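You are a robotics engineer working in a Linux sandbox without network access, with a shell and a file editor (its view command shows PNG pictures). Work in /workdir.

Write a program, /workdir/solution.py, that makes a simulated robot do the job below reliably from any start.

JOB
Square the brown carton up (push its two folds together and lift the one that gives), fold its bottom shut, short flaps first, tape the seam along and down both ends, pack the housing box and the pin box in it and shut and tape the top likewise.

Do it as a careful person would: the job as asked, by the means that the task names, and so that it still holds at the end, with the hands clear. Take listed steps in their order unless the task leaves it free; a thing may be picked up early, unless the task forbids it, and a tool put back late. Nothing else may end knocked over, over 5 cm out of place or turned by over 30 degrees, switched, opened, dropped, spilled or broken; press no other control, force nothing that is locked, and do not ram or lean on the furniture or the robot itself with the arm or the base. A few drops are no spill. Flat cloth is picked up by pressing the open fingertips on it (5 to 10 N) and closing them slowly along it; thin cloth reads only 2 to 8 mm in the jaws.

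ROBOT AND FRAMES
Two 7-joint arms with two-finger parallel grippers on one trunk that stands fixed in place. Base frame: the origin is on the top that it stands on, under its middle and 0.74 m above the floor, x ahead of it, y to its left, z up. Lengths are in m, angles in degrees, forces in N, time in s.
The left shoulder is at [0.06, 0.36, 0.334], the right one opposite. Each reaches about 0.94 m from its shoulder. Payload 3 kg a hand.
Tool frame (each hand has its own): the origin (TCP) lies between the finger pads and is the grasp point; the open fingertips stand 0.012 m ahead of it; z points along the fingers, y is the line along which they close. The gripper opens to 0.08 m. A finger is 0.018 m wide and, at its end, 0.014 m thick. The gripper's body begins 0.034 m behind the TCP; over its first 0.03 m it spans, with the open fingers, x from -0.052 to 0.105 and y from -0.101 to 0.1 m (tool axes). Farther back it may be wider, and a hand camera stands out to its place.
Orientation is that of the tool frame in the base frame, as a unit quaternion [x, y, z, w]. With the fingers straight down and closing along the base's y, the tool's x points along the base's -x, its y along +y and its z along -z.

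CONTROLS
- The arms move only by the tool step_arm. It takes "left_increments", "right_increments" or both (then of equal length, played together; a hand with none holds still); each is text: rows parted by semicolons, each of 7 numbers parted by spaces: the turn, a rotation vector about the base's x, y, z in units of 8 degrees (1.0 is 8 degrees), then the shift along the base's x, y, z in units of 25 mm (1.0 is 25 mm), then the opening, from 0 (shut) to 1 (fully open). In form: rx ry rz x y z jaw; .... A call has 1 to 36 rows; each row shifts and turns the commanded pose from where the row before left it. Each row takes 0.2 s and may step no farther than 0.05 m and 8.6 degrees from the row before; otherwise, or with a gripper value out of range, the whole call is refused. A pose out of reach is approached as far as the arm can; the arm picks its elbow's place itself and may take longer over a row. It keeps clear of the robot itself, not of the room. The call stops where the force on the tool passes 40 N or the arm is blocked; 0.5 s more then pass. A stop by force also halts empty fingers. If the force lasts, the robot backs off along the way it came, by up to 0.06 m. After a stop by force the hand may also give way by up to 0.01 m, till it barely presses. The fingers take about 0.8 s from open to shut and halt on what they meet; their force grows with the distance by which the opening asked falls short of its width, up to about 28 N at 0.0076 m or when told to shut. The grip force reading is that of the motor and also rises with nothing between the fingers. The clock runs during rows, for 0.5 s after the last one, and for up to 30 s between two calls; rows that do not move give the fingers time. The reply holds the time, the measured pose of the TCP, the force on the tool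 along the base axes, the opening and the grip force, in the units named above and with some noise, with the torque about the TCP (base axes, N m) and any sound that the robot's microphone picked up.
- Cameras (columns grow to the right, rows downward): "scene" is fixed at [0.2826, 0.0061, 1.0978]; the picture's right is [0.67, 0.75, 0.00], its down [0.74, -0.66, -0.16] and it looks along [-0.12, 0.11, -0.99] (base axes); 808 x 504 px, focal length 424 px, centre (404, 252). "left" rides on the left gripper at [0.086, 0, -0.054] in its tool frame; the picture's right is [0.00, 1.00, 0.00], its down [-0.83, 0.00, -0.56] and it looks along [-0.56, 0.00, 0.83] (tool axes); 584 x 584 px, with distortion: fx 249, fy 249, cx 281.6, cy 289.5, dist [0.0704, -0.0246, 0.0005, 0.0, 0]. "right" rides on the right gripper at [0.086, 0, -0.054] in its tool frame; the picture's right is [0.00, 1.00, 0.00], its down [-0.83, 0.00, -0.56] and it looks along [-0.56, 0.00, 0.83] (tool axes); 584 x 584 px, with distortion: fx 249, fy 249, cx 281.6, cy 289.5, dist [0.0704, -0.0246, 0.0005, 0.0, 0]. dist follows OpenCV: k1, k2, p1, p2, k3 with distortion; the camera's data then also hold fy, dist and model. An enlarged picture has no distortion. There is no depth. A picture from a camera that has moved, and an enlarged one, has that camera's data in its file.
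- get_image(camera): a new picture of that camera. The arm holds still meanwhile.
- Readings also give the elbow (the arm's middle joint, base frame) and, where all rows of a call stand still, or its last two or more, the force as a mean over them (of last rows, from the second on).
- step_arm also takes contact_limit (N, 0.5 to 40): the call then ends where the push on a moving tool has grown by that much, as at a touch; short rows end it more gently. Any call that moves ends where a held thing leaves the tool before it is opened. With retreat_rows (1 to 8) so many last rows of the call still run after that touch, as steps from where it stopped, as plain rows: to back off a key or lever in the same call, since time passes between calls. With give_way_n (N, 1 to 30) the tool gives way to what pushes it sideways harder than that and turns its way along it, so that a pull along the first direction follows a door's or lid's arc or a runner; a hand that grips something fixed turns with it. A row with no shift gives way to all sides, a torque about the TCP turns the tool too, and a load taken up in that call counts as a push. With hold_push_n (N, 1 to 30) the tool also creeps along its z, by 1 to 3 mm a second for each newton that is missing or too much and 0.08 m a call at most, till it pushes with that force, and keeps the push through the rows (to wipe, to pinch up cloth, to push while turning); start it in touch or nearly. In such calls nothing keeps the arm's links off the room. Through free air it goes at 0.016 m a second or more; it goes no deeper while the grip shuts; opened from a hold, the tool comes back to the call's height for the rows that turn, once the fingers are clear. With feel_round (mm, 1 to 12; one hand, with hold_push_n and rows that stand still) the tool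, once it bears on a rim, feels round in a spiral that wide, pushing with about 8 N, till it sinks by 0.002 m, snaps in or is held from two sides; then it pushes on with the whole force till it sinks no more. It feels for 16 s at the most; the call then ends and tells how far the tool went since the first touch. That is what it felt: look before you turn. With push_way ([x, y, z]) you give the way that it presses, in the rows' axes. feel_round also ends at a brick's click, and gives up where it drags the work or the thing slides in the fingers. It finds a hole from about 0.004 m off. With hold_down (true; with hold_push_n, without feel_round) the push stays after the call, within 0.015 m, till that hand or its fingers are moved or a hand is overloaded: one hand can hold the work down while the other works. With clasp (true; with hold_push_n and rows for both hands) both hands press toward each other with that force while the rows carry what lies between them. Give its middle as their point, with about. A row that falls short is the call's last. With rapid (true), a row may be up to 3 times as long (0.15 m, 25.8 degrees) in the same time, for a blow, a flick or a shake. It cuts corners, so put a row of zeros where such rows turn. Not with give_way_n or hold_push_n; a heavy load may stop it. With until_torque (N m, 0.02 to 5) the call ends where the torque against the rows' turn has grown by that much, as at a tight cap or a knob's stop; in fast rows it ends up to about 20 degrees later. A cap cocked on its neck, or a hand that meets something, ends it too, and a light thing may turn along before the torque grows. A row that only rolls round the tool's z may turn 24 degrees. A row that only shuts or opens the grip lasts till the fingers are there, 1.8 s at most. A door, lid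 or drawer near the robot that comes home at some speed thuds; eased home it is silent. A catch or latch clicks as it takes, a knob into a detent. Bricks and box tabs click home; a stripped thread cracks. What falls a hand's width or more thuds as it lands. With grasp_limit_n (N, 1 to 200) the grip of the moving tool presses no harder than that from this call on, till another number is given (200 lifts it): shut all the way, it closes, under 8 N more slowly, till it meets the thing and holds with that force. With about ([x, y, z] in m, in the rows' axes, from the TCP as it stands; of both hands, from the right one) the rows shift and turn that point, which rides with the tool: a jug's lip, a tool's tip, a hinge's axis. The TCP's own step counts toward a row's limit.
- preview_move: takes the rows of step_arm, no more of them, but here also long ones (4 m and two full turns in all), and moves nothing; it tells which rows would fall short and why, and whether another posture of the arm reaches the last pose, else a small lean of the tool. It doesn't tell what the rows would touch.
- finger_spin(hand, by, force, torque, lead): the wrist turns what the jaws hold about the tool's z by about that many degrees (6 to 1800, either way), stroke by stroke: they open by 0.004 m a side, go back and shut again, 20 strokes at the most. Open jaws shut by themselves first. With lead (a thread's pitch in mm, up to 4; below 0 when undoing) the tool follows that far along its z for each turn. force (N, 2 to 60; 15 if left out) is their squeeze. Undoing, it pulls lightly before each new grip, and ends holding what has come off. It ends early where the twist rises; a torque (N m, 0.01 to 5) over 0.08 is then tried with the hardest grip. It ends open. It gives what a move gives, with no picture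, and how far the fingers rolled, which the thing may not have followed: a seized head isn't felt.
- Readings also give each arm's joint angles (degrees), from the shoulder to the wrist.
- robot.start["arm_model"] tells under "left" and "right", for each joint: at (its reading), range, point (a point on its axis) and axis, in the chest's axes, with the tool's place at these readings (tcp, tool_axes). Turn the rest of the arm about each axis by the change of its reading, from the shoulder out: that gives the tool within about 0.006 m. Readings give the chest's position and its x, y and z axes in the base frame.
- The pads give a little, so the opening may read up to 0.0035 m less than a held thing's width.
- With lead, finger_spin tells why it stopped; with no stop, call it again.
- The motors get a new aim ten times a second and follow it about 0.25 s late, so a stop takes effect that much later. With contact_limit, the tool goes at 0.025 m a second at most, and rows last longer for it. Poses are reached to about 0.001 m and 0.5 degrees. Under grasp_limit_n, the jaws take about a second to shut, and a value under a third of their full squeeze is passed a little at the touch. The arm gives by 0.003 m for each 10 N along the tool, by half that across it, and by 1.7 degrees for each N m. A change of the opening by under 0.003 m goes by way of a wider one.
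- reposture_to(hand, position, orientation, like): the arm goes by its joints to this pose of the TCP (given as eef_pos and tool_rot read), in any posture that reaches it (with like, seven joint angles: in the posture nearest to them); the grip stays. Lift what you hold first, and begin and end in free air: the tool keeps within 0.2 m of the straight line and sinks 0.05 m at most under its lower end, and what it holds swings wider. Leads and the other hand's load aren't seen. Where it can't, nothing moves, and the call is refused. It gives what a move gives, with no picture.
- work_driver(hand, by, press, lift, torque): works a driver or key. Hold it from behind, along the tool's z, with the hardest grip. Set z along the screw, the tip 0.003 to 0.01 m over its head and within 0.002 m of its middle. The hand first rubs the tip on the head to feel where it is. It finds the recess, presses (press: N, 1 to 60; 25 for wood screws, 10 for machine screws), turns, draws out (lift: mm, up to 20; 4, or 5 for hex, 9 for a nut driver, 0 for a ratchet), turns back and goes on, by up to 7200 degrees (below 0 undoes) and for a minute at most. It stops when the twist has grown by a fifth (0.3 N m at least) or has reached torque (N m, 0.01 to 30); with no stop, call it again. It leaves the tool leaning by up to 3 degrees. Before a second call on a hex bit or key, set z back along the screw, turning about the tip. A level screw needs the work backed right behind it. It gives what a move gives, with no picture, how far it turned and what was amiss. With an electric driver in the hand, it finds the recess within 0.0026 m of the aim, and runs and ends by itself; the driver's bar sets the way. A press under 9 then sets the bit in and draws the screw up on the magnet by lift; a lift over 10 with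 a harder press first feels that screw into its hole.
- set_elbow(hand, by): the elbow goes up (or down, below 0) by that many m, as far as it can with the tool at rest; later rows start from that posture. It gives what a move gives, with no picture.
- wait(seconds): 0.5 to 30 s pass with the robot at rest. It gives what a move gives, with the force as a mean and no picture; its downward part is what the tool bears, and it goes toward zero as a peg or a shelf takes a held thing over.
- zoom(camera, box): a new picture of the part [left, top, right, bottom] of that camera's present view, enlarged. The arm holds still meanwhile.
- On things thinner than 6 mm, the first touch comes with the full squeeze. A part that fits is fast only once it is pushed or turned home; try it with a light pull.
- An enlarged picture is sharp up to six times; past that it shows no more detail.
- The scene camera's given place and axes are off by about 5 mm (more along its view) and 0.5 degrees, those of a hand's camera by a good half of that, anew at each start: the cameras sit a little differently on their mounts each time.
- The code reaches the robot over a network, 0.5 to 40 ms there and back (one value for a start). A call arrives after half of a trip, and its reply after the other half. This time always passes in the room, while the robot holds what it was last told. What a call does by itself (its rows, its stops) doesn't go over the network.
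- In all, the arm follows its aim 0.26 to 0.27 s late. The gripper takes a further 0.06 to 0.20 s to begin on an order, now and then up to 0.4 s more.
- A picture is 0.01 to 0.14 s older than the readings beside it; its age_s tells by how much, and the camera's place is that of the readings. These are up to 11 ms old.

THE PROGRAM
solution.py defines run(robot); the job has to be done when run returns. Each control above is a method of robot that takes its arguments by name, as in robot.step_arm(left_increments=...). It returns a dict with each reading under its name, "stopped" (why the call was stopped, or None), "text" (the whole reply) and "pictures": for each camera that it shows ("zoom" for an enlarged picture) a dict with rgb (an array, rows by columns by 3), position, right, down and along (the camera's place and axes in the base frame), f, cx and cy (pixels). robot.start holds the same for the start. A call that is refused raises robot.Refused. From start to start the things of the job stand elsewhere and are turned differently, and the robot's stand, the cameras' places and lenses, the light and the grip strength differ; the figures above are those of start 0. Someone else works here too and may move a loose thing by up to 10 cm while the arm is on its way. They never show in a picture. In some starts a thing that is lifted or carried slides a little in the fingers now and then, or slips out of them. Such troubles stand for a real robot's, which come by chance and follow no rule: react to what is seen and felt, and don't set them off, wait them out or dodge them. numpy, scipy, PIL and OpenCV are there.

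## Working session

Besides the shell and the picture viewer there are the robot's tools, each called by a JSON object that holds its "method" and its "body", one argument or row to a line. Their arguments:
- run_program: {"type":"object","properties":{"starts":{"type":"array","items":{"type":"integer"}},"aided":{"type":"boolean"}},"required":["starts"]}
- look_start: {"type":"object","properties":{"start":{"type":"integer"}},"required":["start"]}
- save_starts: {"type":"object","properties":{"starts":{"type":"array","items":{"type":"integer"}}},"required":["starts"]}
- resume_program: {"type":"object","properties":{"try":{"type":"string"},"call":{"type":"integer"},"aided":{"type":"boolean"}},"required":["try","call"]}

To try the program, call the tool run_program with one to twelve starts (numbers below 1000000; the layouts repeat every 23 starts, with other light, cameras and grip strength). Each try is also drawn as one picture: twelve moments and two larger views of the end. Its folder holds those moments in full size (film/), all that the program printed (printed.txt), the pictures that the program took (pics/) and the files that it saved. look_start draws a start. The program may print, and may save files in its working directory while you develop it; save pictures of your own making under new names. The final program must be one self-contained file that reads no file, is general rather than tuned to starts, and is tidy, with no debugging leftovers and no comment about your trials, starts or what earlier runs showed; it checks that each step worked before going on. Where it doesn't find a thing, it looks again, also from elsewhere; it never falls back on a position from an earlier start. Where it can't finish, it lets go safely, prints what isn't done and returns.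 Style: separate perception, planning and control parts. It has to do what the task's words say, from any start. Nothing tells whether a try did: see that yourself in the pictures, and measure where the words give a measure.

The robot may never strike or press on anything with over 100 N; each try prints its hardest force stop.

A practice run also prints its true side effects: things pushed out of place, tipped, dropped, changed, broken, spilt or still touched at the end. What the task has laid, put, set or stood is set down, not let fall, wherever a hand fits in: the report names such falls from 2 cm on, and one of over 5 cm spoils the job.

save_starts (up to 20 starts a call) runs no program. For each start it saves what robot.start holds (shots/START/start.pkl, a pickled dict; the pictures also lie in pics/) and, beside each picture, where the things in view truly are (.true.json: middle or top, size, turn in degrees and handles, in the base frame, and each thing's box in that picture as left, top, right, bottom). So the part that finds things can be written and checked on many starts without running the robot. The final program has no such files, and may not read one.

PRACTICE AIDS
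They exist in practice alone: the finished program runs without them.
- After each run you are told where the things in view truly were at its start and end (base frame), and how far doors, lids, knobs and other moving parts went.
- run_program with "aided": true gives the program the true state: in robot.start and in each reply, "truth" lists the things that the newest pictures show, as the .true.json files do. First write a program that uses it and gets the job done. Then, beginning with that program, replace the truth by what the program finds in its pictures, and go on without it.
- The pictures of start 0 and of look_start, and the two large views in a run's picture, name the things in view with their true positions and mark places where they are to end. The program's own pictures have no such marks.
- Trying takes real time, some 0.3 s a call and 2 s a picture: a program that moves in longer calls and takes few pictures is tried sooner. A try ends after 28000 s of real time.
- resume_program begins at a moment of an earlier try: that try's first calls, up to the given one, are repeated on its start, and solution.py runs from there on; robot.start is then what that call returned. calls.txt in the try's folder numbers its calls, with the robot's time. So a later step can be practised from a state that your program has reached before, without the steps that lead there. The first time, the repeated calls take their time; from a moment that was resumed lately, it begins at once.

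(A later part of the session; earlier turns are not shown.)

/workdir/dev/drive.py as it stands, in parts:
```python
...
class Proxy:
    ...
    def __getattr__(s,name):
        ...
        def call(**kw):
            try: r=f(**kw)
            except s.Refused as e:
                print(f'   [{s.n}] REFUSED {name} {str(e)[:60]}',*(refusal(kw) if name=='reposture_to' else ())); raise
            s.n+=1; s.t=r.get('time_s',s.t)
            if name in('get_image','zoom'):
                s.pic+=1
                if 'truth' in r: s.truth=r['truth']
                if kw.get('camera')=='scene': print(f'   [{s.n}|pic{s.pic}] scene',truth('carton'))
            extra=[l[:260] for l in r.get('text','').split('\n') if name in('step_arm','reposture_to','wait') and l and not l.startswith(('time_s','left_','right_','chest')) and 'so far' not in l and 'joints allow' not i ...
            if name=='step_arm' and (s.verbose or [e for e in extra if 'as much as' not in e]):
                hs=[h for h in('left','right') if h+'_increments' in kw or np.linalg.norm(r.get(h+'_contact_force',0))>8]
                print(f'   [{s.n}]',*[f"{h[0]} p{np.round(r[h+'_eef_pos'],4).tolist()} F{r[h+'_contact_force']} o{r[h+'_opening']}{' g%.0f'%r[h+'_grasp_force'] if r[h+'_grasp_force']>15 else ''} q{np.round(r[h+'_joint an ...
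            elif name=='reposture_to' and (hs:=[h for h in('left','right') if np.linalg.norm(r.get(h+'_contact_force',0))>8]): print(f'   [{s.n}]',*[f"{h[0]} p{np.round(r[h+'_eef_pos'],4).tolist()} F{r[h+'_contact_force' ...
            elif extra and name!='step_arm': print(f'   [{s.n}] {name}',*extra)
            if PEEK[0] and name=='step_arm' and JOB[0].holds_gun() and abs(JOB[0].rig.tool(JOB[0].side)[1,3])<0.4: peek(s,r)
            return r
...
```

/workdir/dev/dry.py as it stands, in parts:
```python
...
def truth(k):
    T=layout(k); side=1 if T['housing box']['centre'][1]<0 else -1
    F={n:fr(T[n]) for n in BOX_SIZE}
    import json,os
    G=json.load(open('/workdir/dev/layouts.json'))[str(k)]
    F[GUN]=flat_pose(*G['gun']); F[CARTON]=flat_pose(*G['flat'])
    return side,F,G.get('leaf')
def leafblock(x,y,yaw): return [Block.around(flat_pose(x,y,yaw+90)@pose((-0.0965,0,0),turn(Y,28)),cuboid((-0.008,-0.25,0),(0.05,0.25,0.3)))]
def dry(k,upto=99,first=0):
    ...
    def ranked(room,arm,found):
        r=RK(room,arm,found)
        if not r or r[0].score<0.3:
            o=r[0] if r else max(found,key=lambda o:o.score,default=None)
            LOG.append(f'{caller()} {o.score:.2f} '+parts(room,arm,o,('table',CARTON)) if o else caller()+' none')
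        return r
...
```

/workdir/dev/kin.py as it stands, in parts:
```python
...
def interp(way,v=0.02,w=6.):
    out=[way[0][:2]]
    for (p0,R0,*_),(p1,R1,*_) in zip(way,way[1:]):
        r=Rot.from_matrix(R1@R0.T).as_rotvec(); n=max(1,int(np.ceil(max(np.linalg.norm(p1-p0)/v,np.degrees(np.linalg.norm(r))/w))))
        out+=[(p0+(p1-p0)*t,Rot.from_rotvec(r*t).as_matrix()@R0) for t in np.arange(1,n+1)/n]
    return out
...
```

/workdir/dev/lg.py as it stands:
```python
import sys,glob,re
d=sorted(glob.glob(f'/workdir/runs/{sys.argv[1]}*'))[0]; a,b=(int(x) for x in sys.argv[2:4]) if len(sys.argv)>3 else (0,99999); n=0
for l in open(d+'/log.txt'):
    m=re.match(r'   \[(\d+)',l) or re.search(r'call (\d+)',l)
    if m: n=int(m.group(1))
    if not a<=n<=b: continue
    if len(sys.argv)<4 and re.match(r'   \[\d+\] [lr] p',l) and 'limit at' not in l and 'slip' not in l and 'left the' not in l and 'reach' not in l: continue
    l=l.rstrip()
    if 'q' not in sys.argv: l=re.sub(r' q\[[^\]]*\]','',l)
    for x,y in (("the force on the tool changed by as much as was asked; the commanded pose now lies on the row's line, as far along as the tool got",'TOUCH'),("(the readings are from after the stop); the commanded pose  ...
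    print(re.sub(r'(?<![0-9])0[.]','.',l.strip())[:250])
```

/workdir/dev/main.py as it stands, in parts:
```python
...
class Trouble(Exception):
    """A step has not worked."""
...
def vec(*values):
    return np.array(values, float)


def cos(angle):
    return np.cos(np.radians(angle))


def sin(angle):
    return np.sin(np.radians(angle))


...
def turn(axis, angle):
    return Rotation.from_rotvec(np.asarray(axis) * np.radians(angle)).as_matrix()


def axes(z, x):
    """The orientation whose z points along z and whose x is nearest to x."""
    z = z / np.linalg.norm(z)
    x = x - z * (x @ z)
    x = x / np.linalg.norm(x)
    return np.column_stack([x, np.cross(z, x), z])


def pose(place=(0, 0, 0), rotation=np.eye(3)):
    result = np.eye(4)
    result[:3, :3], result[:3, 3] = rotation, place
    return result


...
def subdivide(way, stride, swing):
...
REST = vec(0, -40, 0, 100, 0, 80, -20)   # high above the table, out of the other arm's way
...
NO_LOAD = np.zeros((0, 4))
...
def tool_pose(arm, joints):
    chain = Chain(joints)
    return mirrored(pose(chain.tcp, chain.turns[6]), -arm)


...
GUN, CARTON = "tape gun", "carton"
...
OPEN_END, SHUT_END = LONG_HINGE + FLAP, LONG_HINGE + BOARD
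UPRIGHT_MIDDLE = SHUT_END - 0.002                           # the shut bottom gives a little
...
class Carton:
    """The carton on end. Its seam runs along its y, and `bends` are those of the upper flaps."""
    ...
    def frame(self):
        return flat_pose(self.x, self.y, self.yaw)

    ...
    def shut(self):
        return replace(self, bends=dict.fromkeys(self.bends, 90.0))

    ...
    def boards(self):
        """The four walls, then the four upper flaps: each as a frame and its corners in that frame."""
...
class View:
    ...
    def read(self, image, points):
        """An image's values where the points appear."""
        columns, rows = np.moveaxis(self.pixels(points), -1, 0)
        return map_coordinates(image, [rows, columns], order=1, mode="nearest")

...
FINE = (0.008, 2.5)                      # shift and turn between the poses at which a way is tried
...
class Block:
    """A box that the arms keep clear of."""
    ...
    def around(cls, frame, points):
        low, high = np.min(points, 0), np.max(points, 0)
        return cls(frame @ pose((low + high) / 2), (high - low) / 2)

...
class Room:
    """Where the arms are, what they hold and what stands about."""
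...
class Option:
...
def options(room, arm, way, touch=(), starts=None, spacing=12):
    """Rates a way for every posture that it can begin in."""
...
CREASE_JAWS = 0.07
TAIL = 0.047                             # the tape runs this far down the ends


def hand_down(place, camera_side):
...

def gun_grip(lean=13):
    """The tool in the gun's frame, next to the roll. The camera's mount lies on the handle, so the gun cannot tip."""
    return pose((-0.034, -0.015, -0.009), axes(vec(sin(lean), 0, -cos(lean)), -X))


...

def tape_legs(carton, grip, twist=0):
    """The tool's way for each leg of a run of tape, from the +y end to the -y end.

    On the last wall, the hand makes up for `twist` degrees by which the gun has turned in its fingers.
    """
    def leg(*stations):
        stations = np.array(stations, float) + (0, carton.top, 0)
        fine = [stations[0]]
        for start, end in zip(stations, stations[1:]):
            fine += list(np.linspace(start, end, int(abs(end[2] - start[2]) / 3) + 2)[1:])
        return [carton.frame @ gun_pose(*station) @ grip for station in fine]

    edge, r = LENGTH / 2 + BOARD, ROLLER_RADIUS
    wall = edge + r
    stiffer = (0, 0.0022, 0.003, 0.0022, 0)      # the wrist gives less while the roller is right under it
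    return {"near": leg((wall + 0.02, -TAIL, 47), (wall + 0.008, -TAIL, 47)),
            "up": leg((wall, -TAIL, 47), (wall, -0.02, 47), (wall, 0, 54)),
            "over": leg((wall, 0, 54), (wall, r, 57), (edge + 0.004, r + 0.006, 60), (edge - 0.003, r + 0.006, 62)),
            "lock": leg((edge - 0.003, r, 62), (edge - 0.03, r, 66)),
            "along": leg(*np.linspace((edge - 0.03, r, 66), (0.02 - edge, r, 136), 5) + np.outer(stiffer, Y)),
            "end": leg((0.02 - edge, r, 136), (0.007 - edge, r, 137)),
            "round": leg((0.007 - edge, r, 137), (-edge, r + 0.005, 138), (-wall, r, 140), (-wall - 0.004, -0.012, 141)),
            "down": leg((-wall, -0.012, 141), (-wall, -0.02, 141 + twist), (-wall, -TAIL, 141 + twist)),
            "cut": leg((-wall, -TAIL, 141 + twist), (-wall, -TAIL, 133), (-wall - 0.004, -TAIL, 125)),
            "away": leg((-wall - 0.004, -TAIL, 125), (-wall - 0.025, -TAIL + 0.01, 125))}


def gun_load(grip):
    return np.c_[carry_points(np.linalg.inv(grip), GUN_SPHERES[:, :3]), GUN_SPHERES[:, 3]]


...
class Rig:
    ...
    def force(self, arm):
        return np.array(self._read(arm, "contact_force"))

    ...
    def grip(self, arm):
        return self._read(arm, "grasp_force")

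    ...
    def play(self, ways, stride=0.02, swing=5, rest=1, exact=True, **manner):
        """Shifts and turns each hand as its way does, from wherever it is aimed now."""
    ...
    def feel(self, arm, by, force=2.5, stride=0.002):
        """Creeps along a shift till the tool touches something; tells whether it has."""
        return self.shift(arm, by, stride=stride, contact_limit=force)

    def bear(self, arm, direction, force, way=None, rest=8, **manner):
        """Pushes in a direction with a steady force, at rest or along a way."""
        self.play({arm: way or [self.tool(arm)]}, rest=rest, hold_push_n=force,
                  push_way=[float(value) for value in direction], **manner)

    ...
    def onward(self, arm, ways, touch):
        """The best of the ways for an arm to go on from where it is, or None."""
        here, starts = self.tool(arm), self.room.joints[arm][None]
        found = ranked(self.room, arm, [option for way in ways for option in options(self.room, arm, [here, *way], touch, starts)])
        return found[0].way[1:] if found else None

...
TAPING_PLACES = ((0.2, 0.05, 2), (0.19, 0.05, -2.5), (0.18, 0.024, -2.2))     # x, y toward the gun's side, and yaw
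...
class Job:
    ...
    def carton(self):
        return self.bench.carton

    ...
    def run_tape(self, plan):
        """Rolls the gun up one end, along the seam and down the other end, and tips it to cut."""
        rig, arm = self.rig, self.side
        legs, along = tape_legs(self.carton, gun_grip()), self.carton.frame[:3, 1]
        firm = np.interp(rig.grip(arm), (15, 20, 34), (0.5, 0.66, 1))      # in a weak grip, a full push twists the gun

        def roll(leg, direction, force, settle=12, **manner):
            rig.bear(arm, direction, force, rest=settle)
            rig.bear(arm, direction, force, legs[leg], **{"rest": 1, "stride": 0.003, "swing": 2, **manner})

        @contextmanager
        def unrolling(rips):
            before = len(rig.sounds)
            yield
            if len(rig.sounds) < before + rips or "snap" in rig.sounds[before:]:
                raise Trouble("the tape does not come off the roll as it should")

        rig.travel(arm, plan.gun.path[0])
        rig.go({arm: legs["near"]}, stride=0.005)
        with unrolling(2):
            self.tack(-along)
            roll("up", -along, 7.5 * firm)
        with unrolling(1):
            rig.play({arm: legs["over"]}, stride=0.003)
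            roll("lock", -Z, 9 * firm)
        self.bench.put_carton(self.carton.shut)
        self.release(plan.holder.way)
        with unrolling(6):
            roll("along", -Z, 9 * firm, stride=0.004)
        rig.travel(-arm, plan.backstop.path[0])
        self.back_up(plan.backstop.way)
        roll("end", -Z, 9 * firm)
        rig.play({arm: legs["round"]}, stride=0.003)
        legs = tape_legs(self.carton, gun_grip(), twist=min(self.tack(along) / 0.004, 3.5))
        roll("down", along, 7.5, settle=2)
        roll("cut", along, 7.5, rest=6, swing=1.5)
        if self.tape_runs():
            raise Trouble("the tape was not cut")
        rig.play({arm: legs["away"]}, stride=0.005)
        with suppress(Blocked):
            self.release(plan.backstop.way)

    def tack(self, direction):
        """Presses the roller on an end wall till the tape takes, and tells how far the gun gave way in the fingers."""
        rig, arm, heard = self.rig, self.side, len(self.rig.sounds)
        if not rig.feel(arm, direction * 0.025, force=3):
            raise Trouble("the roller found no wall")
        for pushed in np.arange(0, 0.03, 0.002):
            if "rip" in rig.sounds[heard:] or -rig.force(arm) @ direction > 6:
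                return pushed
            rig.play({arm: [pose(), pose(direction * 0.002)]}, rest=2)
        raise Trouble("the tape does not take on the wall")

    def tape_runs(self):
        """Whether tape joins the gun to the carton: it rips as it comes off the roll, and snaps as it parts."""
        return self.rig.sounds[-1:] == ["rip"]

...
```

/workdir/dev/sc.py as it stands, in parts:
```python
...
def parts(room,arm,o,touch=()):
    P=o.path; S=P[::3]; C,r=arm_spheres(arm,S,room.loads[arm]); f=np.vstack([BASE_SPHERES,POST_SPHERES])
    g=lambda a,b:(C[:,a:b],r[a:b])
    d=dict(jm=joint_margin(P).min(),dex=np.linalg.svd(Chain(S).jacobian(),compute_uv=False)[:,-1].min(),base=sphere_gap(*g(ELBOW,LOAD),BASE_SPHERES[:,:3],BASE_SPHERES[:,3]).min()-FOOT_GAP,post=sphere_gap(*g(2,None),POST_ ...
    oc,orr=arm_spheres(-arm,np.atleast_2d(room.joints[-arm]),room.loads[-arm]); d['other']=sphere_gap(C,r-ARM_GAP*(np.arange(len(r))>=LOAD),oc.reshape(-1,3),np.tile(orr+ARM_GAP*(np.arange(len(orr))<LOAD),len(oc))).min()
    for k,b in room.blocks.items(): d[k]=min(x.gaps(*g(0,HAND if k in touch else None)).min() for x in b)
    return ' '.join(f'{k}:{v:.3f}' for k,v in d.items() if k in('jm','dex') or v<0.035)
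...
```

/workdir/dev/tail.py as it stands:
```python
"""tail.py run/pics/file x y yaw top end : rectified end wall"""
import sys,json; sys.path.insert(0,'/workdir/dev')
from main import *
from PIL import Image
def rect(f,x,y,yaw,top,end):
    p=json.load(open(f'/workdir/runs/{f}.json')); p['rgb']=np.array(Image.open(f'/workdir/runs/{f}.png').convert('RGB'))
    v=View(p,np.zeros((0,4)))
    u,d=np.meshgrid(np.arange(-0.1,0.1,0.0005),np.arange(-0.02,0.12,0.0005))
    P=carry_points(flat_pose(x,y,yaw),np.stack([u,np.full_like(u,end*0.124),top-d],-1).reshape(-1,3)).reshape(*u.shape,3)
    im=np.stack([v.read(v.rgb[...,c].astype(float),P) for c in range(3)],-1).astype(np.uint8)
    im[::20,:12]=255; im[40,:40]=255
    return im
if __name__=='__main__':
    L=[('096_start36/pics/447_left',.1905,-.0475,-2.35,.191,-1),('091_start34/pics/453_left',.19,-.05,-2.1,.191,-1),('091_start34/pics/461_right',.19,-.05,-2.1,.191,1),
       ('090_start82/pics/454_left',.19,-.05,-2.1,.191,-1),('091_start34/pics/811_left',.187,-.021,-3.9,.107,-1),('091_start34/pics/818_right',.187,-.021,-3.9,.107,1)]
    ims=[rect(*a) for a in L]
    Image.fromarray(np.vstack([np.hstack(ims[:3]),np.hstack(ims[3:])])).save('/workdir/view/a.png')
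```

View /workdir/view/a.png

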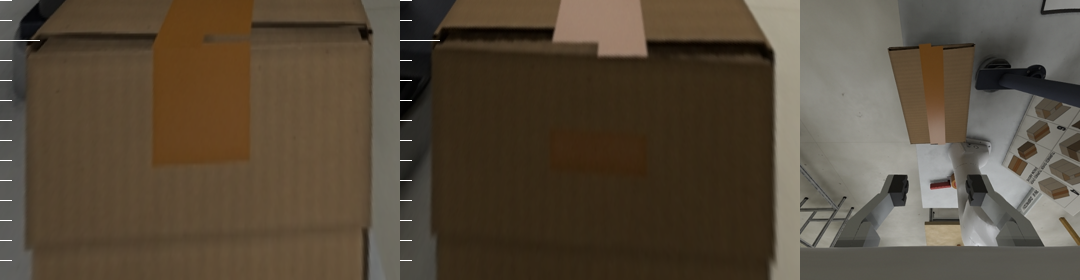

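```bash
cd /workdir; grep -n "gun_grip(" src/*.py dev/dry.py dev/drive.py | cut -c1-140; python3 - <<'E'
import sys,re; sys.path.insert(0,'dev'); from ed import sub
sub('src/e_ways.py','''def gun_grip(lean=13):
    """The tool in the gun's frame, next to the roll. The camera's mount lies on the handle, so the gun cannot tip."""
    return pose((-0.034, -0.015, -0.009), axes(vec(sin(lean), 0, -cos(lean)), -X))''','''def gun_grip(twist=0):
    """The tool in the gun's frame, next to the roll. The camera's mount lies on the handle, so the gun cannot tip.

    A hard push can still `twist` the handle between the fingers.
    """
    return pose((-0.034, -0.015, -0.009), turn(Z, twist) @ axes(turn(Y, -13) @ -Z, -X))''',
'''def tape_legs(carton, grip, twist=0):
    """The tool's way for each leg of a run of tape, from the +y end to the -y end.

    On the last wall, the hand makes up for `twist` degrees by which the gun has turned in its fingers.
    """''','''def tape_legs(carton, grip, last_slope=LAST_SLOPE):
    """The tool's way for each leg of a run of tape, from the +y end to the -y end."""''',
'(-wall - 0.004, -0.012, 141))','(-wall - 0.004, -0.01, LAST_SLOPE))',
'''leg((-wall, -0.012, 141), (-wall, -0.02, 141 + twist), (-wall, -TAIL, 141 + twist))''','''leg((-wall, -0.01, last_slope), (-wall, -TAIL, last_slope))''',
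'''leg((-wall, -TAIL, 141 + twist), (-wall, -TAIL, 133), (-wall - 0.004, -TAIL, 125))''','''leg((-wall, -TAIL, last_slope), (-wall, -TAIL, last_slope - 8), (-wall - 0.004, -TAIL, last_slope - 16))''',
'''leg((-wall - 0.004, -TAIL, 125), (-wall - 0.025, -TAIL + 0.01, 125))''','''leg((-wall - 0.004, -TAIL, last_slope - 16), (-wall - 0.025, -TAIL + 0.01, last_slope - 16))''',
'''# the tape runs this far down the ends
''','''# the tape runs this far down the ends
LAST_SLOPE = 141                         # of the gun on the last wall: its blade just clears that
''')
s=open('src/h_job.py').read()
a=s.index('    def tack(self'); b=s.index('    def tape_runs(self')
s=s[:a]+'''    def tack(self):
        """Presses the roller on the last wall till the tape takes, and returns the legs that lead on from there.

        A weak grip lets the gun twist before that. The hand makes up for it as far as its arm has room.
        """
        rig, arm, along = self.rig, self.side, self.carton.frame[:3, 1]
        spare = next((twist for twist in (12, 9, 6)
                      if rig.onward(arm, [tape_legs(self.carton, gun_grip(twist + 2))["down"]], (CARTON,))), 4)
        runs = [tape_legs(self.carton, gun_grip(twist), LAST_SLOPE - max(twist - spare, 0)) for twist in range(19)]
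        heard, taken = len(rig.sounds), 0
        self.meet_wall(along)
        for before, legs in zip(runs, runs[1:]):
            rig.play({arm: [before["down"][0], legs["down"][0]]}, rest=2)
            taken += "rip" in rig.sounds[heard:]
            if taken > 3 or -rig.force(arm) @ along > 5.5:
                break
        return legs

    def meet_wall(self, direction):
        if not self.rig.feel(self.side, direction * 0.025):
            raise Trouble("the roller found no wall")

'''+s[b:]
open('src/h_job.py','w').write(s)
sub('src/h_job.py','''        firm = np.interp(rig.grip(arm), (15, 20, 34), (0.5, 0.66, 1))      # in a weak grip, a full push twists the gun
''','''        push = np.interp(rig.grip(arm), (20, 34), (6, 8.5))      # in a weak grip, a full push twists the gun
''',
'''        def roll(leg, direction, force, settle=12, **manner):
            rig.bear(arm, direction, force, rest=settle)
            rig.bear(arm, direction, force, legs[leg], ''','''        def roll(leg, direction, settle=12, **manner):
            rig.bear(arm, direction, push, rest=settle)
            rig.bear(arm, direction, push, legs[leg], ''',
'''            self.tack(-along)
            roll("up", -along, 7.5 * firm)''','''            self.meet_wall(-along)
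            roll("up", -along)''',
'roll("lock", -Z, 9 * firm)','roll("lock", -Z)','roll("along", -Z, 9 * firm, stride','roll("along", -Z, stride','roll("end", -Z, 9 * firm)','roll("end", -Z)',
'''        legs = tape_legs(self.carton, gun_grip(), twist=min(self.tack(along) / 0.004, 3.5))
        roll("down", along, 7.5, settle=2)
        roll("cut", along, 7.5, rest=6, swing=1.5)''','''        legs = self.tack()
        roll("down", along, settle=2, stride=0.002)
        roll("cut", along, rest=6, swing=1.5)''')
sub('dev/drive.py',''' o{r[h+'_opening']}{''',''' o{r[h+'_opening']}{' T%s'%r[h+'_wrist_torque'][0] if r[h+'_grasp_force']>15 else ''}{' M%s'%np.round(r[h+'_mean force'],1).tolist() if h+'_mean force' in r else ''}{''')
E
python3 dev/build.py; cd dev; python3 -c "
from main import *
print(gun_grip().round(4)); print(pose((-0.034, -0.015, -0.009), axes(vec(sin(13), 0, -cos(13)), -X)).round(4))"
```

```text
src/e_ways.py:151:def gun_grip(lean=13):
src/e_ways.py:158:    pick = raised(frame, GUN_HALF_THICKNESS) @ gun_grip()
src/h_job.py:414:            plans = [plan_taping(self.room, self.side, replace(place, yaw=place.yaw + by), gun_grip()) for by in (-1.2, 1.2
src/h_job.py:421:            plan = plan_taping(self.room, self.side, self.carton, gun_grip())
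src/h_job.py:457:        legs, along = tape_legs(self.carton, gun_grip()), self.carton.frame[:3, 1]
src/h_job.py:487:        legs = tape_legs(self.carton, gun_grip(), twist=min(self.tack(along) / 0.004, 3.5))
src/h_job.py:514:        roller = carry_points(np.linalg.inv(carton.frame) @ rig.tool(arm) @ np.linalg.inv(gun_grip()), ROLLER)
src/h_job.py:568:        self.room.loads[arm] = gun_load(gun_grip())
dev/drive.py:35:    G=job.rig.tool(job.side)@np.linalg.inv(gun_grip())
[[-0.9744  0.      0.225  -0.034 ]
 [ 0.      1.      0.     -0.015 ]
 [-0.225   0.     -0.9744 -0.009 ]
 [ 0.      0.      0.      1.    ]]
[[-0.9744  0.      0.225  -0.034 ]
 [ 0.      1.      0.     -0.015 ]
 [-0.225   0.     -0.9744 -0.009 ]
 [ 0.      0.      0.      1.    ]]
```

{"method": "resume_program", "body": {
  "try": "091_start39",
  "call": 256
}}

```text
start 39: the program ran to its end; ended at 878 s after 157 calls; force stops 0; side effects: none; picture: runs/099_start39/film.png
truly, at the start (base frame, m): housing box middle [0.182, -0.109, 0.015], turned 94.0 degrees; brown carton inside top [0.16, 0.165, 0.089], turned 90.0 degrees; pin box middle [0.071, -0.166, 0.02], turned 74.0 degrees; brown carton back bottom flap middle [0.209, 0.335, 0.012], turned to 0.0 degrees (shut 90.0, open 0.0)
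truly, at the end (base frame, m): brown carton middle [0.286, 0.05, 0.137], turned 94.0 degrees; housing box middle [0.251, -0.27, 0.015], turned -180.0 degrees; brown carton inside top [0.2, 0.044, 0.181], turned 94.0 degrees; pin box middle [0.266, -0.367, 0.02], turned 0.0 degrees; brown carton left bottom flap middle [0.207, -0.032, 0.18], turned to 93.9 degrees (shut 90.0, open 0.0); brown carton left wall middle [0.208, -0.075, 0.137], turned to 87.8 degrees (shut 90.0, open 0.0); brown carton front bottom flap middle [0.243, 0.047, 0.187], turned to 90.1 degrees (shut 90.0, open 0.0); brown carton back bottom flap middle [0.156, 0.047, 0.187], turned to 90.3 degrees (shut 90.0, open 0.0); brown carton left top flap middle [0.208, -0.075, 0.047], turned to 0.0 degrees (shut 90.0, open 0.0); brown carton back wall middle [0.113, 0.044, 0.137], turned to 92.2 degrees (shut 90.0, open 0.0); brown carton right bottom flap middle [0.193, 0.125, 0.181], turned to 93.5 degrees (shut 90.0, open 0.0); brown carton front top flap middle [0.286, 0.05, 0.043], turned to 0.7 degrees (shut 90.0, open 0.0); brown carton right wall middle [0.191, 0.169, 0.137], turned to 87.8 degrees (shut 90.0, open 0.0)
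truly, parts that move: brown carton back bottom flap turns from 90 (shut) to 0 (open) degrees: 0 at the start, 0 to 90.4 on the way, 90.3 at the end; brown carton front bottom flap turns from 90 (shut) to 0 (open) degrees: 46.4 at the start, 46.4 to 90.4 on the way, 90.1 at the end; brown carton right bottom flap turns from 90 (shut) to 0 (open) degrees: 93.7 at the start, 93.5 to 93.7 on the way, 93.5 at the end; brown carton left bottom flap turns from 90 (shut) to 0 (open) degrees: 94.1 at the start, 93.9 to 94.1 on the way, 93.9 at the end; brown carton back wall turns from 90 (shut) to 0 (open) degrees: 91.7 at the start, 91.7 to 92.3 on the way, 92.2 at the end; brown carton left wall turns from 90 (shut) to 0 (open) degrees: 88.3 at the start, 87.7 to 88.3 on the way, 87.8 at the end; brown carton right wall turns from 90 (shut) to 0 (open) degrees: 88.3 at the start, 87.7 to 88.3 on the way, 87.8 at the end; brown carton back top flap turns from 90 (shut) to 0 (open) degrees: 1.7 at the start, 1.3 to 1.7 on the way, 1.3 at the end
== reached 7 call 412 t 878
real 333s
```

```bash
cd /workdir; python3 dev/lg.py 099_start39 306 420 | sed 's/np.float64//; s/ r p\[[^{h]*//' | cut -c1-200; ls runs/099_start39/pics | tail -6
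```

```text
[306] l p[.172,.3352,.2499] F[.8,-1.5,-4.3] o.0219 T.11 g21
[307] l p[.1728,.3241,.2489] F[-.4,1.0,-5.4] o.0219 T.26 g22{lim: 2.5} stopped in row 7 (left hand): TOUCH
[308] l p[.1731,.3223,.2493] F[.2,4.6,-4.4] o.0219 T.54 M[-.0,4.0,-3.8] g21{push: (6.285714285714286)} heard: rip
[309] l p[.1748,.3055,.313] F[-.5,1.5,-4.0] o.0228 T.26 g21{push: (6.285714285714286)} heard: rip
[310] l p[.1767,.2727,.3481] F[.5,.0,-4.8] o.0218 T.04 g20
[311] l p[.177,.2721,.338] F[-.6,-.6,1.3] o.0218 T-.55 M[-.1,.0,-2.0] g21{push: (6.285714285714286)} heard: rip
[312] l p[.1798,.2364,.3419] F[-.2,1.1,2.8] o.0221 T-.58 g21{push: (6.285714285714286)} heard: rip
[313]
[318] l p[.1797,.236,.3415] F[-.9,-.3,.6] o.0224 T-.54 M[-.2,.1,1.7] g21 {push: (6.285714285714286)}
[319] l p[.1868,.1178,.3663] F[-.2,1.1,8.1] o.0238 T-.57 g20 {push: (6.285714285714286)} heard: rip,rip,rip,rip
[320] l p[.1937,-.0071,.3763] F[.0,-.3,.6] o.0221 T-.01 g21 {push: (6.285714285714286)} heard: rip,rip
[321] l p[.2008,-.1282,.3569] F[.2,.4,-.9] o.0221 T.15 g21 {push: (6.285714285714286)} heard: rip,rip,rip
[322] l p[.2031,-.1667,.3455] F[-.3,-.1,-.5] o.0221 T.13 g21 {push: (6.285714285714286)} heard: rip
[343]
[344]
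[345]{lim: 2.5} stopped in row 12 (right hand): TOUCH
[346]{push: 11,'hold_down': True}
[347] l p[.2034,-.167,.3443] F[.5,.2,.9] o.0221 T.32 M[-.2,-.4,1.4] g22{push: (6.285714285714286)}
[348] l p[.2049,-.1821,.3421] F[.2,-1.0,1.4] o.0221 T.3 g20{push: (6.285714285714286)}
[349] l p[.2069,-.2155,.3108] F[-1.0,.4,-4.7] o.0221 T-.22 g21
[349] plan left NONE best -.19
[349] plan left NONE best -.01
[349] plan left .18 [30,45,38,84,42,105,109]
[350] l p[.2063,-.2025,.3112] F[-.4,-1.7,-3.2] o.0223 T-.41 g21{lim: 2.5} stopped in row 9 (left hand): TOUCH
[351] l p[.2065,-.203,.3116] F[.9,-2.1,-4.6] o.0224 T-.58 M[-.3,-2.8,-4.1] g20
[352] l p[.2058,-.202,.3117] F[1.2,-3.2,-4.9] o.0226 T-.61 M[.2,-2.8,-3.5] g21
[353] l p[.206,-.2018,.3122] F[-1.0,-4.0,-3.6] o.023 T-.62 M[-.3,-3.0,-4.4] g21
[354] l p[.2062,-.2017,.3117] F[-.3,-3.4,-4.3] o.0232 T-.66 M[-.0,-3.1,-4.0] g21
[355] l p[.2064,-.2024,.3121] F[-.7,-3.1,-3.7] o.0239 T-.62 M[.2,-3.0,-4.5] g21
[356] l p[.2064,-.2023,.3121] F[.6,-3.9,-3.1] o.024 T-.7 M[-.2,-3.6,-4.1] g21
[357] l p[.2053,-.2005,.3134] F[1.0,-4.2,-4.5] o.0242 T-.7 M[.4,-3.1,-3.9] g21
[358] l p[.205,-.1976,.3156] F[-.4,-3.6,-4.9] o.0249 T-.7 M[.6,-3.2,-4.4] g21
[359] l p[.205,-.1956,.3176] F[-.2,-4.2,-4.4] o.0248 T-.75 M[.0,-3.2,-4.4] g21
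[360] l p[.2041,-.1929,.3192] F[1.2,-3.5,-4.7] o.0255 T-.8 M[-.1,-3.8,-4.3] g21heard: rip
[361] l p[.2042,-.1903,.3207] F[.1,-3.9,-2.6] o.0258 T-.79 M[-.3,-4.2,-4.3] g21
[362] l p[.2053,-.1879,.3227] F[-.3,-3.9,-3.4] o.026 T-.85 M[-.8,-3.8,-4.0] g21
[363] l p[.2052,-.1853,.3247] F[-.1,-4.7,-3.6] o.0268 T-.83 M[.0,-4.0,-4.1] g21
[364] l p[.2048,-.1843,.324] F[-.4,-4.0,-4.1] o.0269 T-.89 M[-.2,-4.4,-4.2] g21{push: (6.285714285714286)}
[365] l p[.2048,-.1818,.2893] F[.1,-6.1,-1.7] o.0274 T-.83 g21{push: (6.285714285714286)} heard: rip,snap
[366] l p[.2048,-.1816,.2889] F[.8,-5.7,-2.7] o.0274 T-.93 M[.3,-6.3,-2.6] g21{push: (6.285714285714286)}
[367] l p[.2027,-.1463,.3101] F[.4,-5.0,-.6] o.0267 T-.58 M[.0,-4.3,-1.4] g21{push: (6.285714285714286)}
[368] l p[.2047,-.1664,.3181] F[.0,-.2,-3.8] o.0251 T-.23 g21
[369]
[379] plan left .50 [-65,18,5,148,152,-25,-23]
[381] REFUSED left [-51,15,14,98,112,16,6] [-92,5,6,98,147,-28,-39] jm:5.000 dex:.012 base:.277@0/10 s8-8 self:.291@9/10 s16-4 other:.472@0/10 s0-0
[382] l p[.375,.9977,.4625] F[-.5,-1.1,-3.5] o.0218 T-.03 g21
[386] l p[.1172,.6064,.0332] F[.4,-.6,-3.8] o.0218 T.15 g21
[387] l p[.1168,.6065,.0193] F[-1.2,.2,-1.9] o.0218 T.05 g21 {lim: 2.5} stopped in row 10 (left hand): TOUCH
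[388] l p[.1158,.6067,.0191] F[-.4,.3,-.3] o.0601 M[-.0,-.0,-.2]
[389] l p[.1166,.6073,.0699] F[.0,.2,-.6] o.0601
[396|pic4] fit_carton [.2,.047,3.913,-2.182,89.872,89.871,89.575,90.051] a.90 v1.00 |
[396|pic4] seam_taped True |
[404|pic5] end_taped True |
[412|pic6] end_taped True |
== reached 7 call 412 t 878
451_right.json
451_right.png
459_right.json
459_right.png
468_left.json
468_left.png
```

```bash
cd /workdir; python3 - <<'E'
import sys; sys.path.insert(0,'dev')
from tail import *
L=[('099_start39/pics/459_right',.2,.047,3.9,.191,1),('099_start39/pics/468_left',.2,.047,3.9,.191,-1)]
Image.fromarray(np.hstack([rect(*a) for a in L]+[np.array(Image.open('runs/099_start39/pics/451_right.png').convert('RGB').resize((280,280)))])).save('view/a.png')
E
```

```text
(no output)
```

View /workdir/view/a.png

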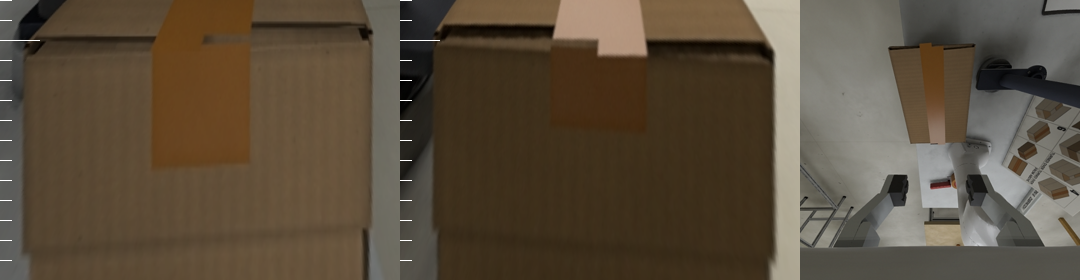

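```bash
cd /workdir; python3 dev/lg.py 099_start39 348 364 q | sed 's/np.float64//' | cut -c1-260 | sed -n '2p;12p;17p;20p'; cat > /tmp/sp.py <<'E'
import sys; sys.path.insert(0,'/workdir/dev')
from dry import *
import main,sc
for k in map(int,sys.argv[1].split(',')):
    side,F,lf=truth(k); room=Room({1:REST,-1:REST})
    if lf: room.blocks['leaflet']=leafblock(*lf)
    for middle in (OPEN_END,UPRIGHT_MIDDLE):
        best=max(((p,c) for x,y,yaw in TAPING_PLACES for c in [Carton(x,y*side,yaw,middle)] if (p:=PT(room,side,c,gun_grip()))),key=lambda t:t[0].score)
        p,c=best; legs=tape_legs(c,gun_grip()); counts=np.cumsum([len(subdivide(l,*FINE))-1 for l in legs.values()])
        q=p.gun.path[counts[6]]
        r=Room({side:q,-side:p.backstop.path[-1]},{side:gun_load(gun_grip()),-side:NO_LOAD},{**room.blocks,CARTON:[Block.around(*b) for b in c.shut.boards()]})
        print(k,middle,c.x,c.y,c.yaw,q.round())
        for tw in (6,9,12,15):
            o=options(r,side,[tool_pose(side,q),*tape_legs(c,gun_grip(tw))['down']],(CARTON,),q[None])[0]
            print('  ',tw,f'{o.score:.2f}',sc.parts(r,side,o,(CARTON,)),o.path[-1].round())
E
export OMP_NUM_THREADS=1 OPENBLAS_NUM_THREADS=1; (python3 /tmp/sp.py 16,4 > /tmp/a.txt & python3 /tmp/sp.py 13,15 > /tmp/b.txt; wait); cat /tmp/a.txt /tmp/b.txt
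```

```text
[349] l p[.2069,-.2155,.3108] F[-1.0,.4,-4.7] o.0221 T-.22 g21 q[30,45,38,84,42,105,109] r p[.1525,.0837,.2031] F[-1.2,-2.4,10.0] o.0498 q[-13,33,98,143,-64,62,-55]
[356] l p[.2064,-.2023,.3121] F[.6,-3.9,-3.1] o.024 T-.7 M[-.2,-3.6,-4.1] g21 q[29,44,37,87,43,106,113] r p[.1525,.0843,.2031] F[1.6,.3,11.7] o.0498 M[.4,.6,11.8] q[-13,33,98,142,-64,62,-55]
[361] l p[.2042,-.1903,.3207] F[.1,-3.9,-2.6] o.0258 T-.79 M[-.3,-4.2,-4.3] g21 q[27,41,38,90,44,106,112] r p[.1525,.0844,.2031] F[.4,1.5,11.7] o.0498 M[.2,1.2,11.4] q[-13,33,98,142,-64,62,-55]
[364] l p[.2048,-.1843,.324] F[-.4,-4.0,-4.1] o.0269 T-.89 M[-.2,-4.4,-4.2] g21 q[26,40,38,91,44,106,111] r p[.1525,.0844,.2031] F[.7,.1,10.9] o.0498 M[.2,1.2,11.4] q[-13,33,98,142,-64,62,-55] {push: (6.285714285714286)}
16 0.1365 0.2 0.05 2 [ 27.  38.  38.  89.  44. 108. 106.]
   6 0.35 jm:5.604 dex:0.112 [ 32.  46.  35.  85.  41. 107. 111.]
   9 0.16 jm:2.630 dex:0.112 [ 32.  47.  35.  85.  41. 107. 114.]
   12 -0.02 jm:-0.339 dex:0.111 [ 32.  47.  34.  84.  41. 108. 117.]
   15 -0.21 jm:-3.305 dex:0.111 [ 33.  47.  34.  84.  42. 109. 120.]
16 0.052500000000000005 0.19 0.05 -2.5 [ 28.  47.  42.  91.  35. 102. 102.]
   6 0.58 jm:9.312 dex:0.109 [ 33.  56.  38.  85.  32. 102. 108.]
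   9 0.40 jm:6.415 dex:0.108 [ 33.  56.  38.  84.  32. 103. 111.]
   12 0.22 jm:3.520 dex:0.108 other:0.035 [ 34.  57.  37.  83.  33. 104. 113.]
   15 0.04 jm:0.624 dex:0.106 other:0.035 [ 34.  57.  37.  83.  33. 105. 116.]
4 0.1365 0.19 -0.05 -2.5 [-10. -23.  12. 154.  19. 129. -40.]
   6 0.71 jm:15.977 dex:0.177 self:0.027 [ -9. -13.  10. 158.  16. 117. -51.]
   9 0.72 jm:16.027 dex:0.178 self:0.027 [ -9. -13.   9. 158.  16. 118. -54.]
   12 0.72 jm:16.086 dex:0.179 self:0.028 [ -9. -12.   9. 158.  16. 118. -56.]
   15 0.72 jm:16.153 dex:0.177 self:0.028 [ -8. -12.   8. 158.  16. 118. -59.]
4 0.052500000000000005 0.19 -0.05 -2.5 [ -9. -11.  13. 159.  18. 113. -42.]
   6 0.44 jm:15.017 dex:0.169 base:0.016 self:0.032 [-10.   2.  11. 159.  15. 101. -52.]
   9 0.45 jm:15.138 dex:0.170 base:0.016 self:0.032 [-10.   3.  11. 159.  15. 101. -55.]
   12 0.46 jm:15.209 dex:0.171 base:0.019 self:0.032 [-10.   3.  10. 158.  15. 102. -58.]
   15 0.47 jm:15.265 dex:0.171 base:0.014 self:0.032 [-10.   4.  10. 158.  15. 102. -61.]
13 0.1365 0.19 -0.05 -2.5 [-10. -23.  12. 154.  19. 129. -40.]
   6 0.71 jm:15.977 dex:0.177 self:0.027 [ -9. -13.  10. 158.  16. 117. -51.]
   9 0.72 jm:16.027 dex:0.178 self:0.027 [ -9. -13.   9. 158.  16. 118. -54.]
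   12 0.72 jm:16.086 dex:0.179 self:0.028 [ -9. -12.   9. 158.  16. 118. -56.]
   15 0.72 jm:16.153 dex:0.177 self:0.028 [ -8. -12.   8. 158.  16. 118. -59.]
13 0.052500000000000005 0.18 -0.024 -2.2 [-10. -13.  19. 160.  23. 113. -41.]
   6 0.37 jm:13.728 dex:0.160 base:0.017 self:0.018 leaflet:0.014 [-11.   2.  18. 160.  19. 100. -51.]
   9 0.33 jm:13.827 dex:0.161 base:0.018 self:0.018 leaflet:0.013 [-11.   2.  17. 160.  19. 100. -54.]
   12 0.29 jm:13.937 dex:0.162 base:0.021 self:0.018 leaflet:0.016 [-11.   3.  17. 160.  20. 101. -57.]
   15 0.24 jm:14.010 dex:0.163 base:0.017 self:0.018 leaflet:0.007 [-11.   3.  16. 160.  20. 101. -60.]
15 0.1365 0.19 -0.05 -2.5 [-10. -23.  12. 154.  19. 129. -40.]
   6 0.71 jm:15.977 dex:0.177 self:0.027 [ -9. -13.  10. 158.  16. 117. -51.]
   9 0.72 jm:16.027 dex:0.178 self:0.027 [ -9. -13.   9. 158.  16. 118. -54.]
   12 0.72 jm:16.086 dex:0.179 self:0.028 [ -9. -12.   9. 158.  16. 118. -56.]
   15 0.72 jm:16.153 dex:0.177 self:0.028 [ -8. -12.   8. 158.  16. 118. -59.]
15 0.052500000000000005 0.18 -0.024 -2.2 [-10. -13.  19. 160.  23. 113. -41.]
   6 0.49 jm:13.728 dex:0.160 base:0.017 self:0.018 [-11.   2.  18. 160.  19. 100. -51.]
   9 0.51 jm:13.827 dex:0.161 base:0.018 self:0.018 [-11.   2.  17. 160.  19. 100. -54.]
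   12 0.53 jm:13.937 dex:0.162 base:0.021 self:0.018 [-11.   3.  17. 160.  20. 101. -57.]
   15 0.55 jm:14.010 dex:0.163 base:0.017 self:0.018 [-11.   3.  16. 160.  20. 101. -60.]
```

```bash
cd /workdir; python3 - <<'E'
import sys,re; sys.path.insert(0,'dev'); from ed import sub
sub('src/h_job.py','''        spare = next((twist for twist in (12, 9, 6)
                      if rig.onward(arm, [tape_legs(self.carton, gun_grip(twist + 2))["down"]], (CARTON,))), 4)''','''        spare = next((twist for twist in range(15, 4, -1)
                      if rig.onward(arm, [tape_legs(self.carton, gun_grip(twist + 1))["down"]], (CARTON,))), 4)''')
E
python3 dev/build.py; cp dev/wrapper.py solution.py; cat solution.py
```

```text
import sys; sys.path.insert(0,'/workdir/dev'); import drive
def run(robot):
    drive.quiet(robot,verbose=True)
```

{"method": "run_program", "body": {
  "starts": [105,118,131,62]
}}

```text
start 105: the program ran to its end; ended at 1479 s after 697 calls; force stops 0; side effects: none; picture: runs/100_start105/film.png
truly, at the start (base frame, m): housing box middle [0.233, 0.171, 0.015], turned -90.0 degrees; brown carton inside top [0.084, -0.088, 0.089], turned -86.0 degrees; pin box middle [0.039, 0.197, 0.02], turned 114.0 degrees; leaflet middle [0.453, -0.284, 0.133], turned -93.0 degrees; clipboard middle [0.5, 0.38, 0.009], turned -84.0 degrees; brown carton back top flap middle [0.235, -0.247, 0.012], turned to 0.0 degrees (shut 90.0, open 0.0)
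truly, at the end (base frame, m): brown carton middle [0.272, -0.023, 0.052], turned -94.0 degrees; brown carton left top flap middle [0.192, 0.059, 0.096], turned to 94.6 degrees (shut 90.0, open 0.0); brown carton left wall middle [0.194, 0.102, 0.052], turned to 88.0 degrees (shut 90.0, open 0.0); brown carton front top flap middle [0.229, -0.02, 0.103], turned to 90.3 degrees (shut 90.0, open 0.0); brown carton back top flap middle [0.142, -0.02, 0.103], turned to 90.4 degrees (shut 90.0, open 0.0); brown carton back wall middle [0.099, -0.017, 0.052], turned to 92.0 degrees (shut 90.0, open 0.0); brown carton right top flap middle [0.179, -0.098, 0.096], turned to 94.0 degrees (shut 90.0, open 0.0); brown carton right wall middle [0.177, -0.141, 0.052], turned to 88.0 degrees (shut 90.0, open 0.0); clipboard middle [0.5, 0.38, 0.009], turned -84.0 degrees
truly, parts that move: brown carton back top flap turns from 90 (shut) to 0 (open) degrees: 0 at the start, -3.1 to 90.4 on the way, 90.4 at the end; brown carton left top flap turns from 90 (shut) to 0 (open) degrees: 0 at the start, -0.4 to 165.9 on the way, 94.6 at the end; brown carton front top flap turns from 90 (shut) to 0 (open) degrees: 0 at the start, -0.2 to 90.4 on the way, 90.3 at the end; brown carton left wall turns from 90 (shut) to 0 (open) degrees: 2 at the start, 2 to 135 on the way, 88 at the end; brown carton left bottom flap turns from 90 (shut) to 0 (open) degrees: 0 at the start, -0.1 to 164.9 on the way, 91.2 at the end; brown carton front bottom flap turns from 90 (shut) to 0 (open) degrees: 0 at the start, -0.9 to 90.4 on the way, 90 at the end; brown carton back wall turns from 90 (shut) to 0 (open) degrees: 178 at the start, 45 to 178 on the way, 92 at the end; brown carton back bottom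 flap turns from 90 (shut) to 0 (open) degrees: 0 at the start, -1.5 to 90.4 on the way, 90 at the end
== reached 12 call 694 t 1479
real 1879s

start 118: the program ran to its end; ended at 1606 s after 745 calls; force stops 1, the hardest at 44 N; side effects: none; picture: runs/100_start118/film.png
truly, at the start (base frame, m): housing box middle [0.066, 0.174, 0.015], turned 157.0 degrees; brown carton inside top [0.101, -0.061, 0.089], turned -100.0 degrees; pin box middle [0.243, 0.132, 0.02], turned -16.0 degrees; leaflet middle [0.559, -0.073, 0.133], turned -87.0 degrees; clipboard middle [0.5, 0.38, 0.009], turned -84.0 degrees; brown carton left top flap middle [0.239, -0.049, 0.009], turned to 0.0 degrees (shut 90.0, open 0.0)
truly, at the end (base frame, m): brown carton middle [0.272, -0.03, 0.052], turned -95.0 degrees; brown carton left top flap middle [0.192, 0.055, 0.095], turned to 95.4 degrees (shut 90.0, open 0.0); brown carton left wall middle [0.195, 0.098, 0.052], turned to 89.6 degrees (shut 90.0, open 0.0); brown carton front top flap middle [0.229, -0.026, 0.103], turned to 90.5 degrees (shut 90.0, open 0.0); brown carton back top flap middle [0.142, -0.02, 0.103], turned to 90.5 degrees (shut 90.0, open 0.0); brown carton back wall middle [0.099, -0.016, 0.052], turned to 90.4 degrees (shut 90.0, open 0.0); brown carton right top flap middle [0.178, -0.102, 0.095], turned to 95.0 degrees (shut 90.0, open 0.0); brown carton right wall middle [0.175, -0.144, 0.052], turned to 89.6 degrees (shut 90.0, open 0.0); leaflet middle [0.559, -0.073, 0.133], turned -87.0 degrees; clipboard middle [0.5, 0.38, 0.009], turned -84.0 degrees
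truly, parts that move: brown carton left top flap turns from 90 (shut) to 0 (open) degrees: 0 at the start, 0 to 166.2 on the way, 95.4 at the end; brown carton left wall turns from 90 (shut) to 0 (open) degrees: 2 at the start, 2 to 135 on the way, 89.6 at the end; brown carton front top flap turns from 90 (shut) to 0 (open) degrees: 0 at the start, 0 to 90.6 on the way, 90.5 at the end; brown carton left bottom flap turns from 90 (shut) to 0 (open) degrees: 0 at the start, -0.1 to 165 on the way, 91 at the end; brown carton front bottom flap turns from 90 (shut) to 0 (open) degrees: 0 at the start, -1 to 90.6 on the way, 90 at the end; brown carton back top flap turns from 90 (shut) to 0 (open) degrees: 0 at the start, -0.1 to 90.6 on the way, 90.5 at the end; brown carton back wall turns from 90 (shut) to 0 (open) degrees: 178 at the start, 45 to 178 on the way, 90.4 at the end; brown carton back bottom flap turns from 90 (shut) to 0 (open) degrees: 0 at the start, -0.4 to 90.5 on the way, 90 at the end
While trying to tape the bottom: stopped in row 4 (right hand): the force on the tool passed its limit at 44 N (the readings are from after the stop); the commanded pose 
== reached 12 call 737 t 1606
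real 2050s

start 131: the program ran to its end; ended at 1584 s after 752 calls; force stops 0; side effects: none; picture: runs/100_start131/film.png
truly, at the start (base frame, m): housing box middle [0.182, -0.109, 0.015], turned 94.0 degrees; brown carton inside top [0.16, 0.165, 0.089], turned 90.0 degrees; pin box middle [0.071, -0.166, 0.02], turned 74.0 degrees; brown carton back bottom flap middle [0.209, 0.335, 0.012], turned to 0.0 degrees (shut 90.0, open 0.0)
truly, at the end (base frame, m): brown carton middle [0.104, 0.044, 0.052], turned 89.0 degrees; brown carton left top flap middle [0.188, -0.034, 0.095], turned to 94.9 degrees (shut 90.0, open 0.0); brown carton left wall middle [0.188, -0.077, 0.052], turned to 87.7 degrees (shut 90.0, open 0.0); brown carton back top flap middle [0.235, 0.047, 0.103], turned to 90.0 degrees (shut 90.0, open 0.0); brown carton front top flap middle [0.147, 0.043, 0.103], turned to 90.4 degrees (shut 90.0, open 0.0); brown carton back wall middle [0.278, 0.046, 0.052], turned to 92.3 degrees (shut 90.0, open 0.0); brown carton right top flap middle [0.194, 0.124, 0.096], turned to 94.1 degrees (shut 90.0, open 0.0); brown carton right wall middle [0.194, 0.167, 0.052], turned to 87.7 degrees (shut 90.0, open 0.0)
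truly, parts that move: brown carton back bottom flap turns from 90 (shut) to 0 (open) degrees: 0 at the start, -2 to 90.4 on the way, 90 at the end; brown carton left bottom flap turns from 90 (shut) to 0 (open) degrees: 0 at the start, 0 to 162.8 on the way, 89.7 at the end; brown carton left wall turns from 90 (shut) to 0 (open) degrees: 2 at the start, 2 to 135 on the way, 87.7 at the end; brown carton front bottom flap turns from 90 (shut) to 0 (open) degrees: 0 at the start, -1 to 90.4 on the way, 90 at the end; brown carton left top flap turns from 90 (shut) to 0 (open) degrees: 0 at the start, -0.8 to 163.9 on the way, 94.9 at the end; brown carton front top flap turns from 90 (shut) to 0 (open) degrees: 0 at the start, -0.9 to 90.4 on the way, 90.4 at the end; brown carton back wall turns from 90 (shut) to 0 (open) degrees: 178 at the start, 45 to 178 on the way, 92.3 at the end; brown carton back top flap turns from 90 (shut) to 0 (open) degrees: 0 at the start, 0 to 90.4 on the way, 90 at the end
While trying to fold the top's long flaps: a flap did not follow the fingertips.
== reached 12 call 748 t 1584
real 2027s

start 62: the program ran to its end; ended at 1659 s after 810 calls; force stops 0; side effects: none; picture: runs/100_start62/film.png
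truly, at the start (base frame, m): housing box middle [0.182, -0.109, 0.015], turned 94.0 degrees; brown carton inside top [0.16, 0.165, 0.089], turned 90.0 degrees; pin box middle [0.071, -0.166, 0.02], turned 74.0 degrees; brown carton back bottom flap middle [0.209, 0.335, 0.012], turned to 0.0 degrees (shut 90.0, open 0.0)
truly, at the end (base frame, m): brown carton middle [0.106, 0.045, 0.052], turned 87.0 degrees; brown carton left top flap middle [0.187, -0.035, 0.096], turned to 94.5 degrees (shut 90.0, open 0.0); brown carton left wall middle [0.186, -0.078, 0.052], turned to 87.8 degrees (shut 90.0, open 0.0); brown carton back top flap middle [0.236, 0.044, 0.103], turned to 90.0 degrees (shut 90.0, open 0.0); brown carton front top flap middle [0.149, 0.042, 0.103], turned to 90.4 degrees (shut 90.0, open 0.0); brown carton back wall middle [0.28, 0.042, 0.052], turned to 92.2 degrees (shut 90.0, open 0.0); brown carton right top flap middle [0.198, 0.122, 0.096], turned to 94.7 degrees (shut 90.0, open 0.0); brown carton right wall middle [0.199, 0.165, 0.052], turned to 87.8 degrees (shut 90.0, open 0.0)
truly, parts that move: brown carton back bottom flap turns from 90 (shut) to 0 (open) degrees: 0 at the start, -1.5 to 90.4 on the way, 90 at the end; brown carton left bottom flap turns from 90 (shut) to 0 (open) degrees: 0 at the start, 0 to 163.6 on the way, 90.3 at the end; brown carton left wall turns from 90 (shut) to 0 (open) degrees: 2 at the start, 2 to 135 on the way, 87.8 at the end; brown carton front bottom flap turns from 90 (shut) to 0 (open) degrees: 0 at the start, -0.3 to 90.4 on the way, 90 at the end; brown carton left top flap turns from 90 (shut) to 0 (open) degrees: 0 at the start, -1.5 to 163.8 on the way, 94.5 at the end; brown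 carton front top flap turns from 90 (shut) to 0 (open) degrees: 0 at the start, -1.4 to 90.4 on the way, 90.4 at the end; brown carton back wall turns from 90 (shut) to 0 (open) degrees: 178 at the start, 45 to 178 on the way, 92.2 at the end; brown carton back top flap turns from 90 (shut) to 0 (open) degrees: 0 at the start, -0.2 to 90.4 on the way, 90 at the end
While trying to set the boxes aside: the pin box is out of reach.
While trying to set the boxes aside: the pin box is out of reach.
While trying to set the boxes aside: the pin box is out of reach.
While trying to set the boxes aside: the pin box is out of reach.
While trying to set the boxes aside: the pin box is out of reach.
While trying to set the boxes aside: the pin box is out of reach.
While trying to set the boxes aside: the pin box is out of reach.
== reached 12 call 807 t 1659
real 2080s
```

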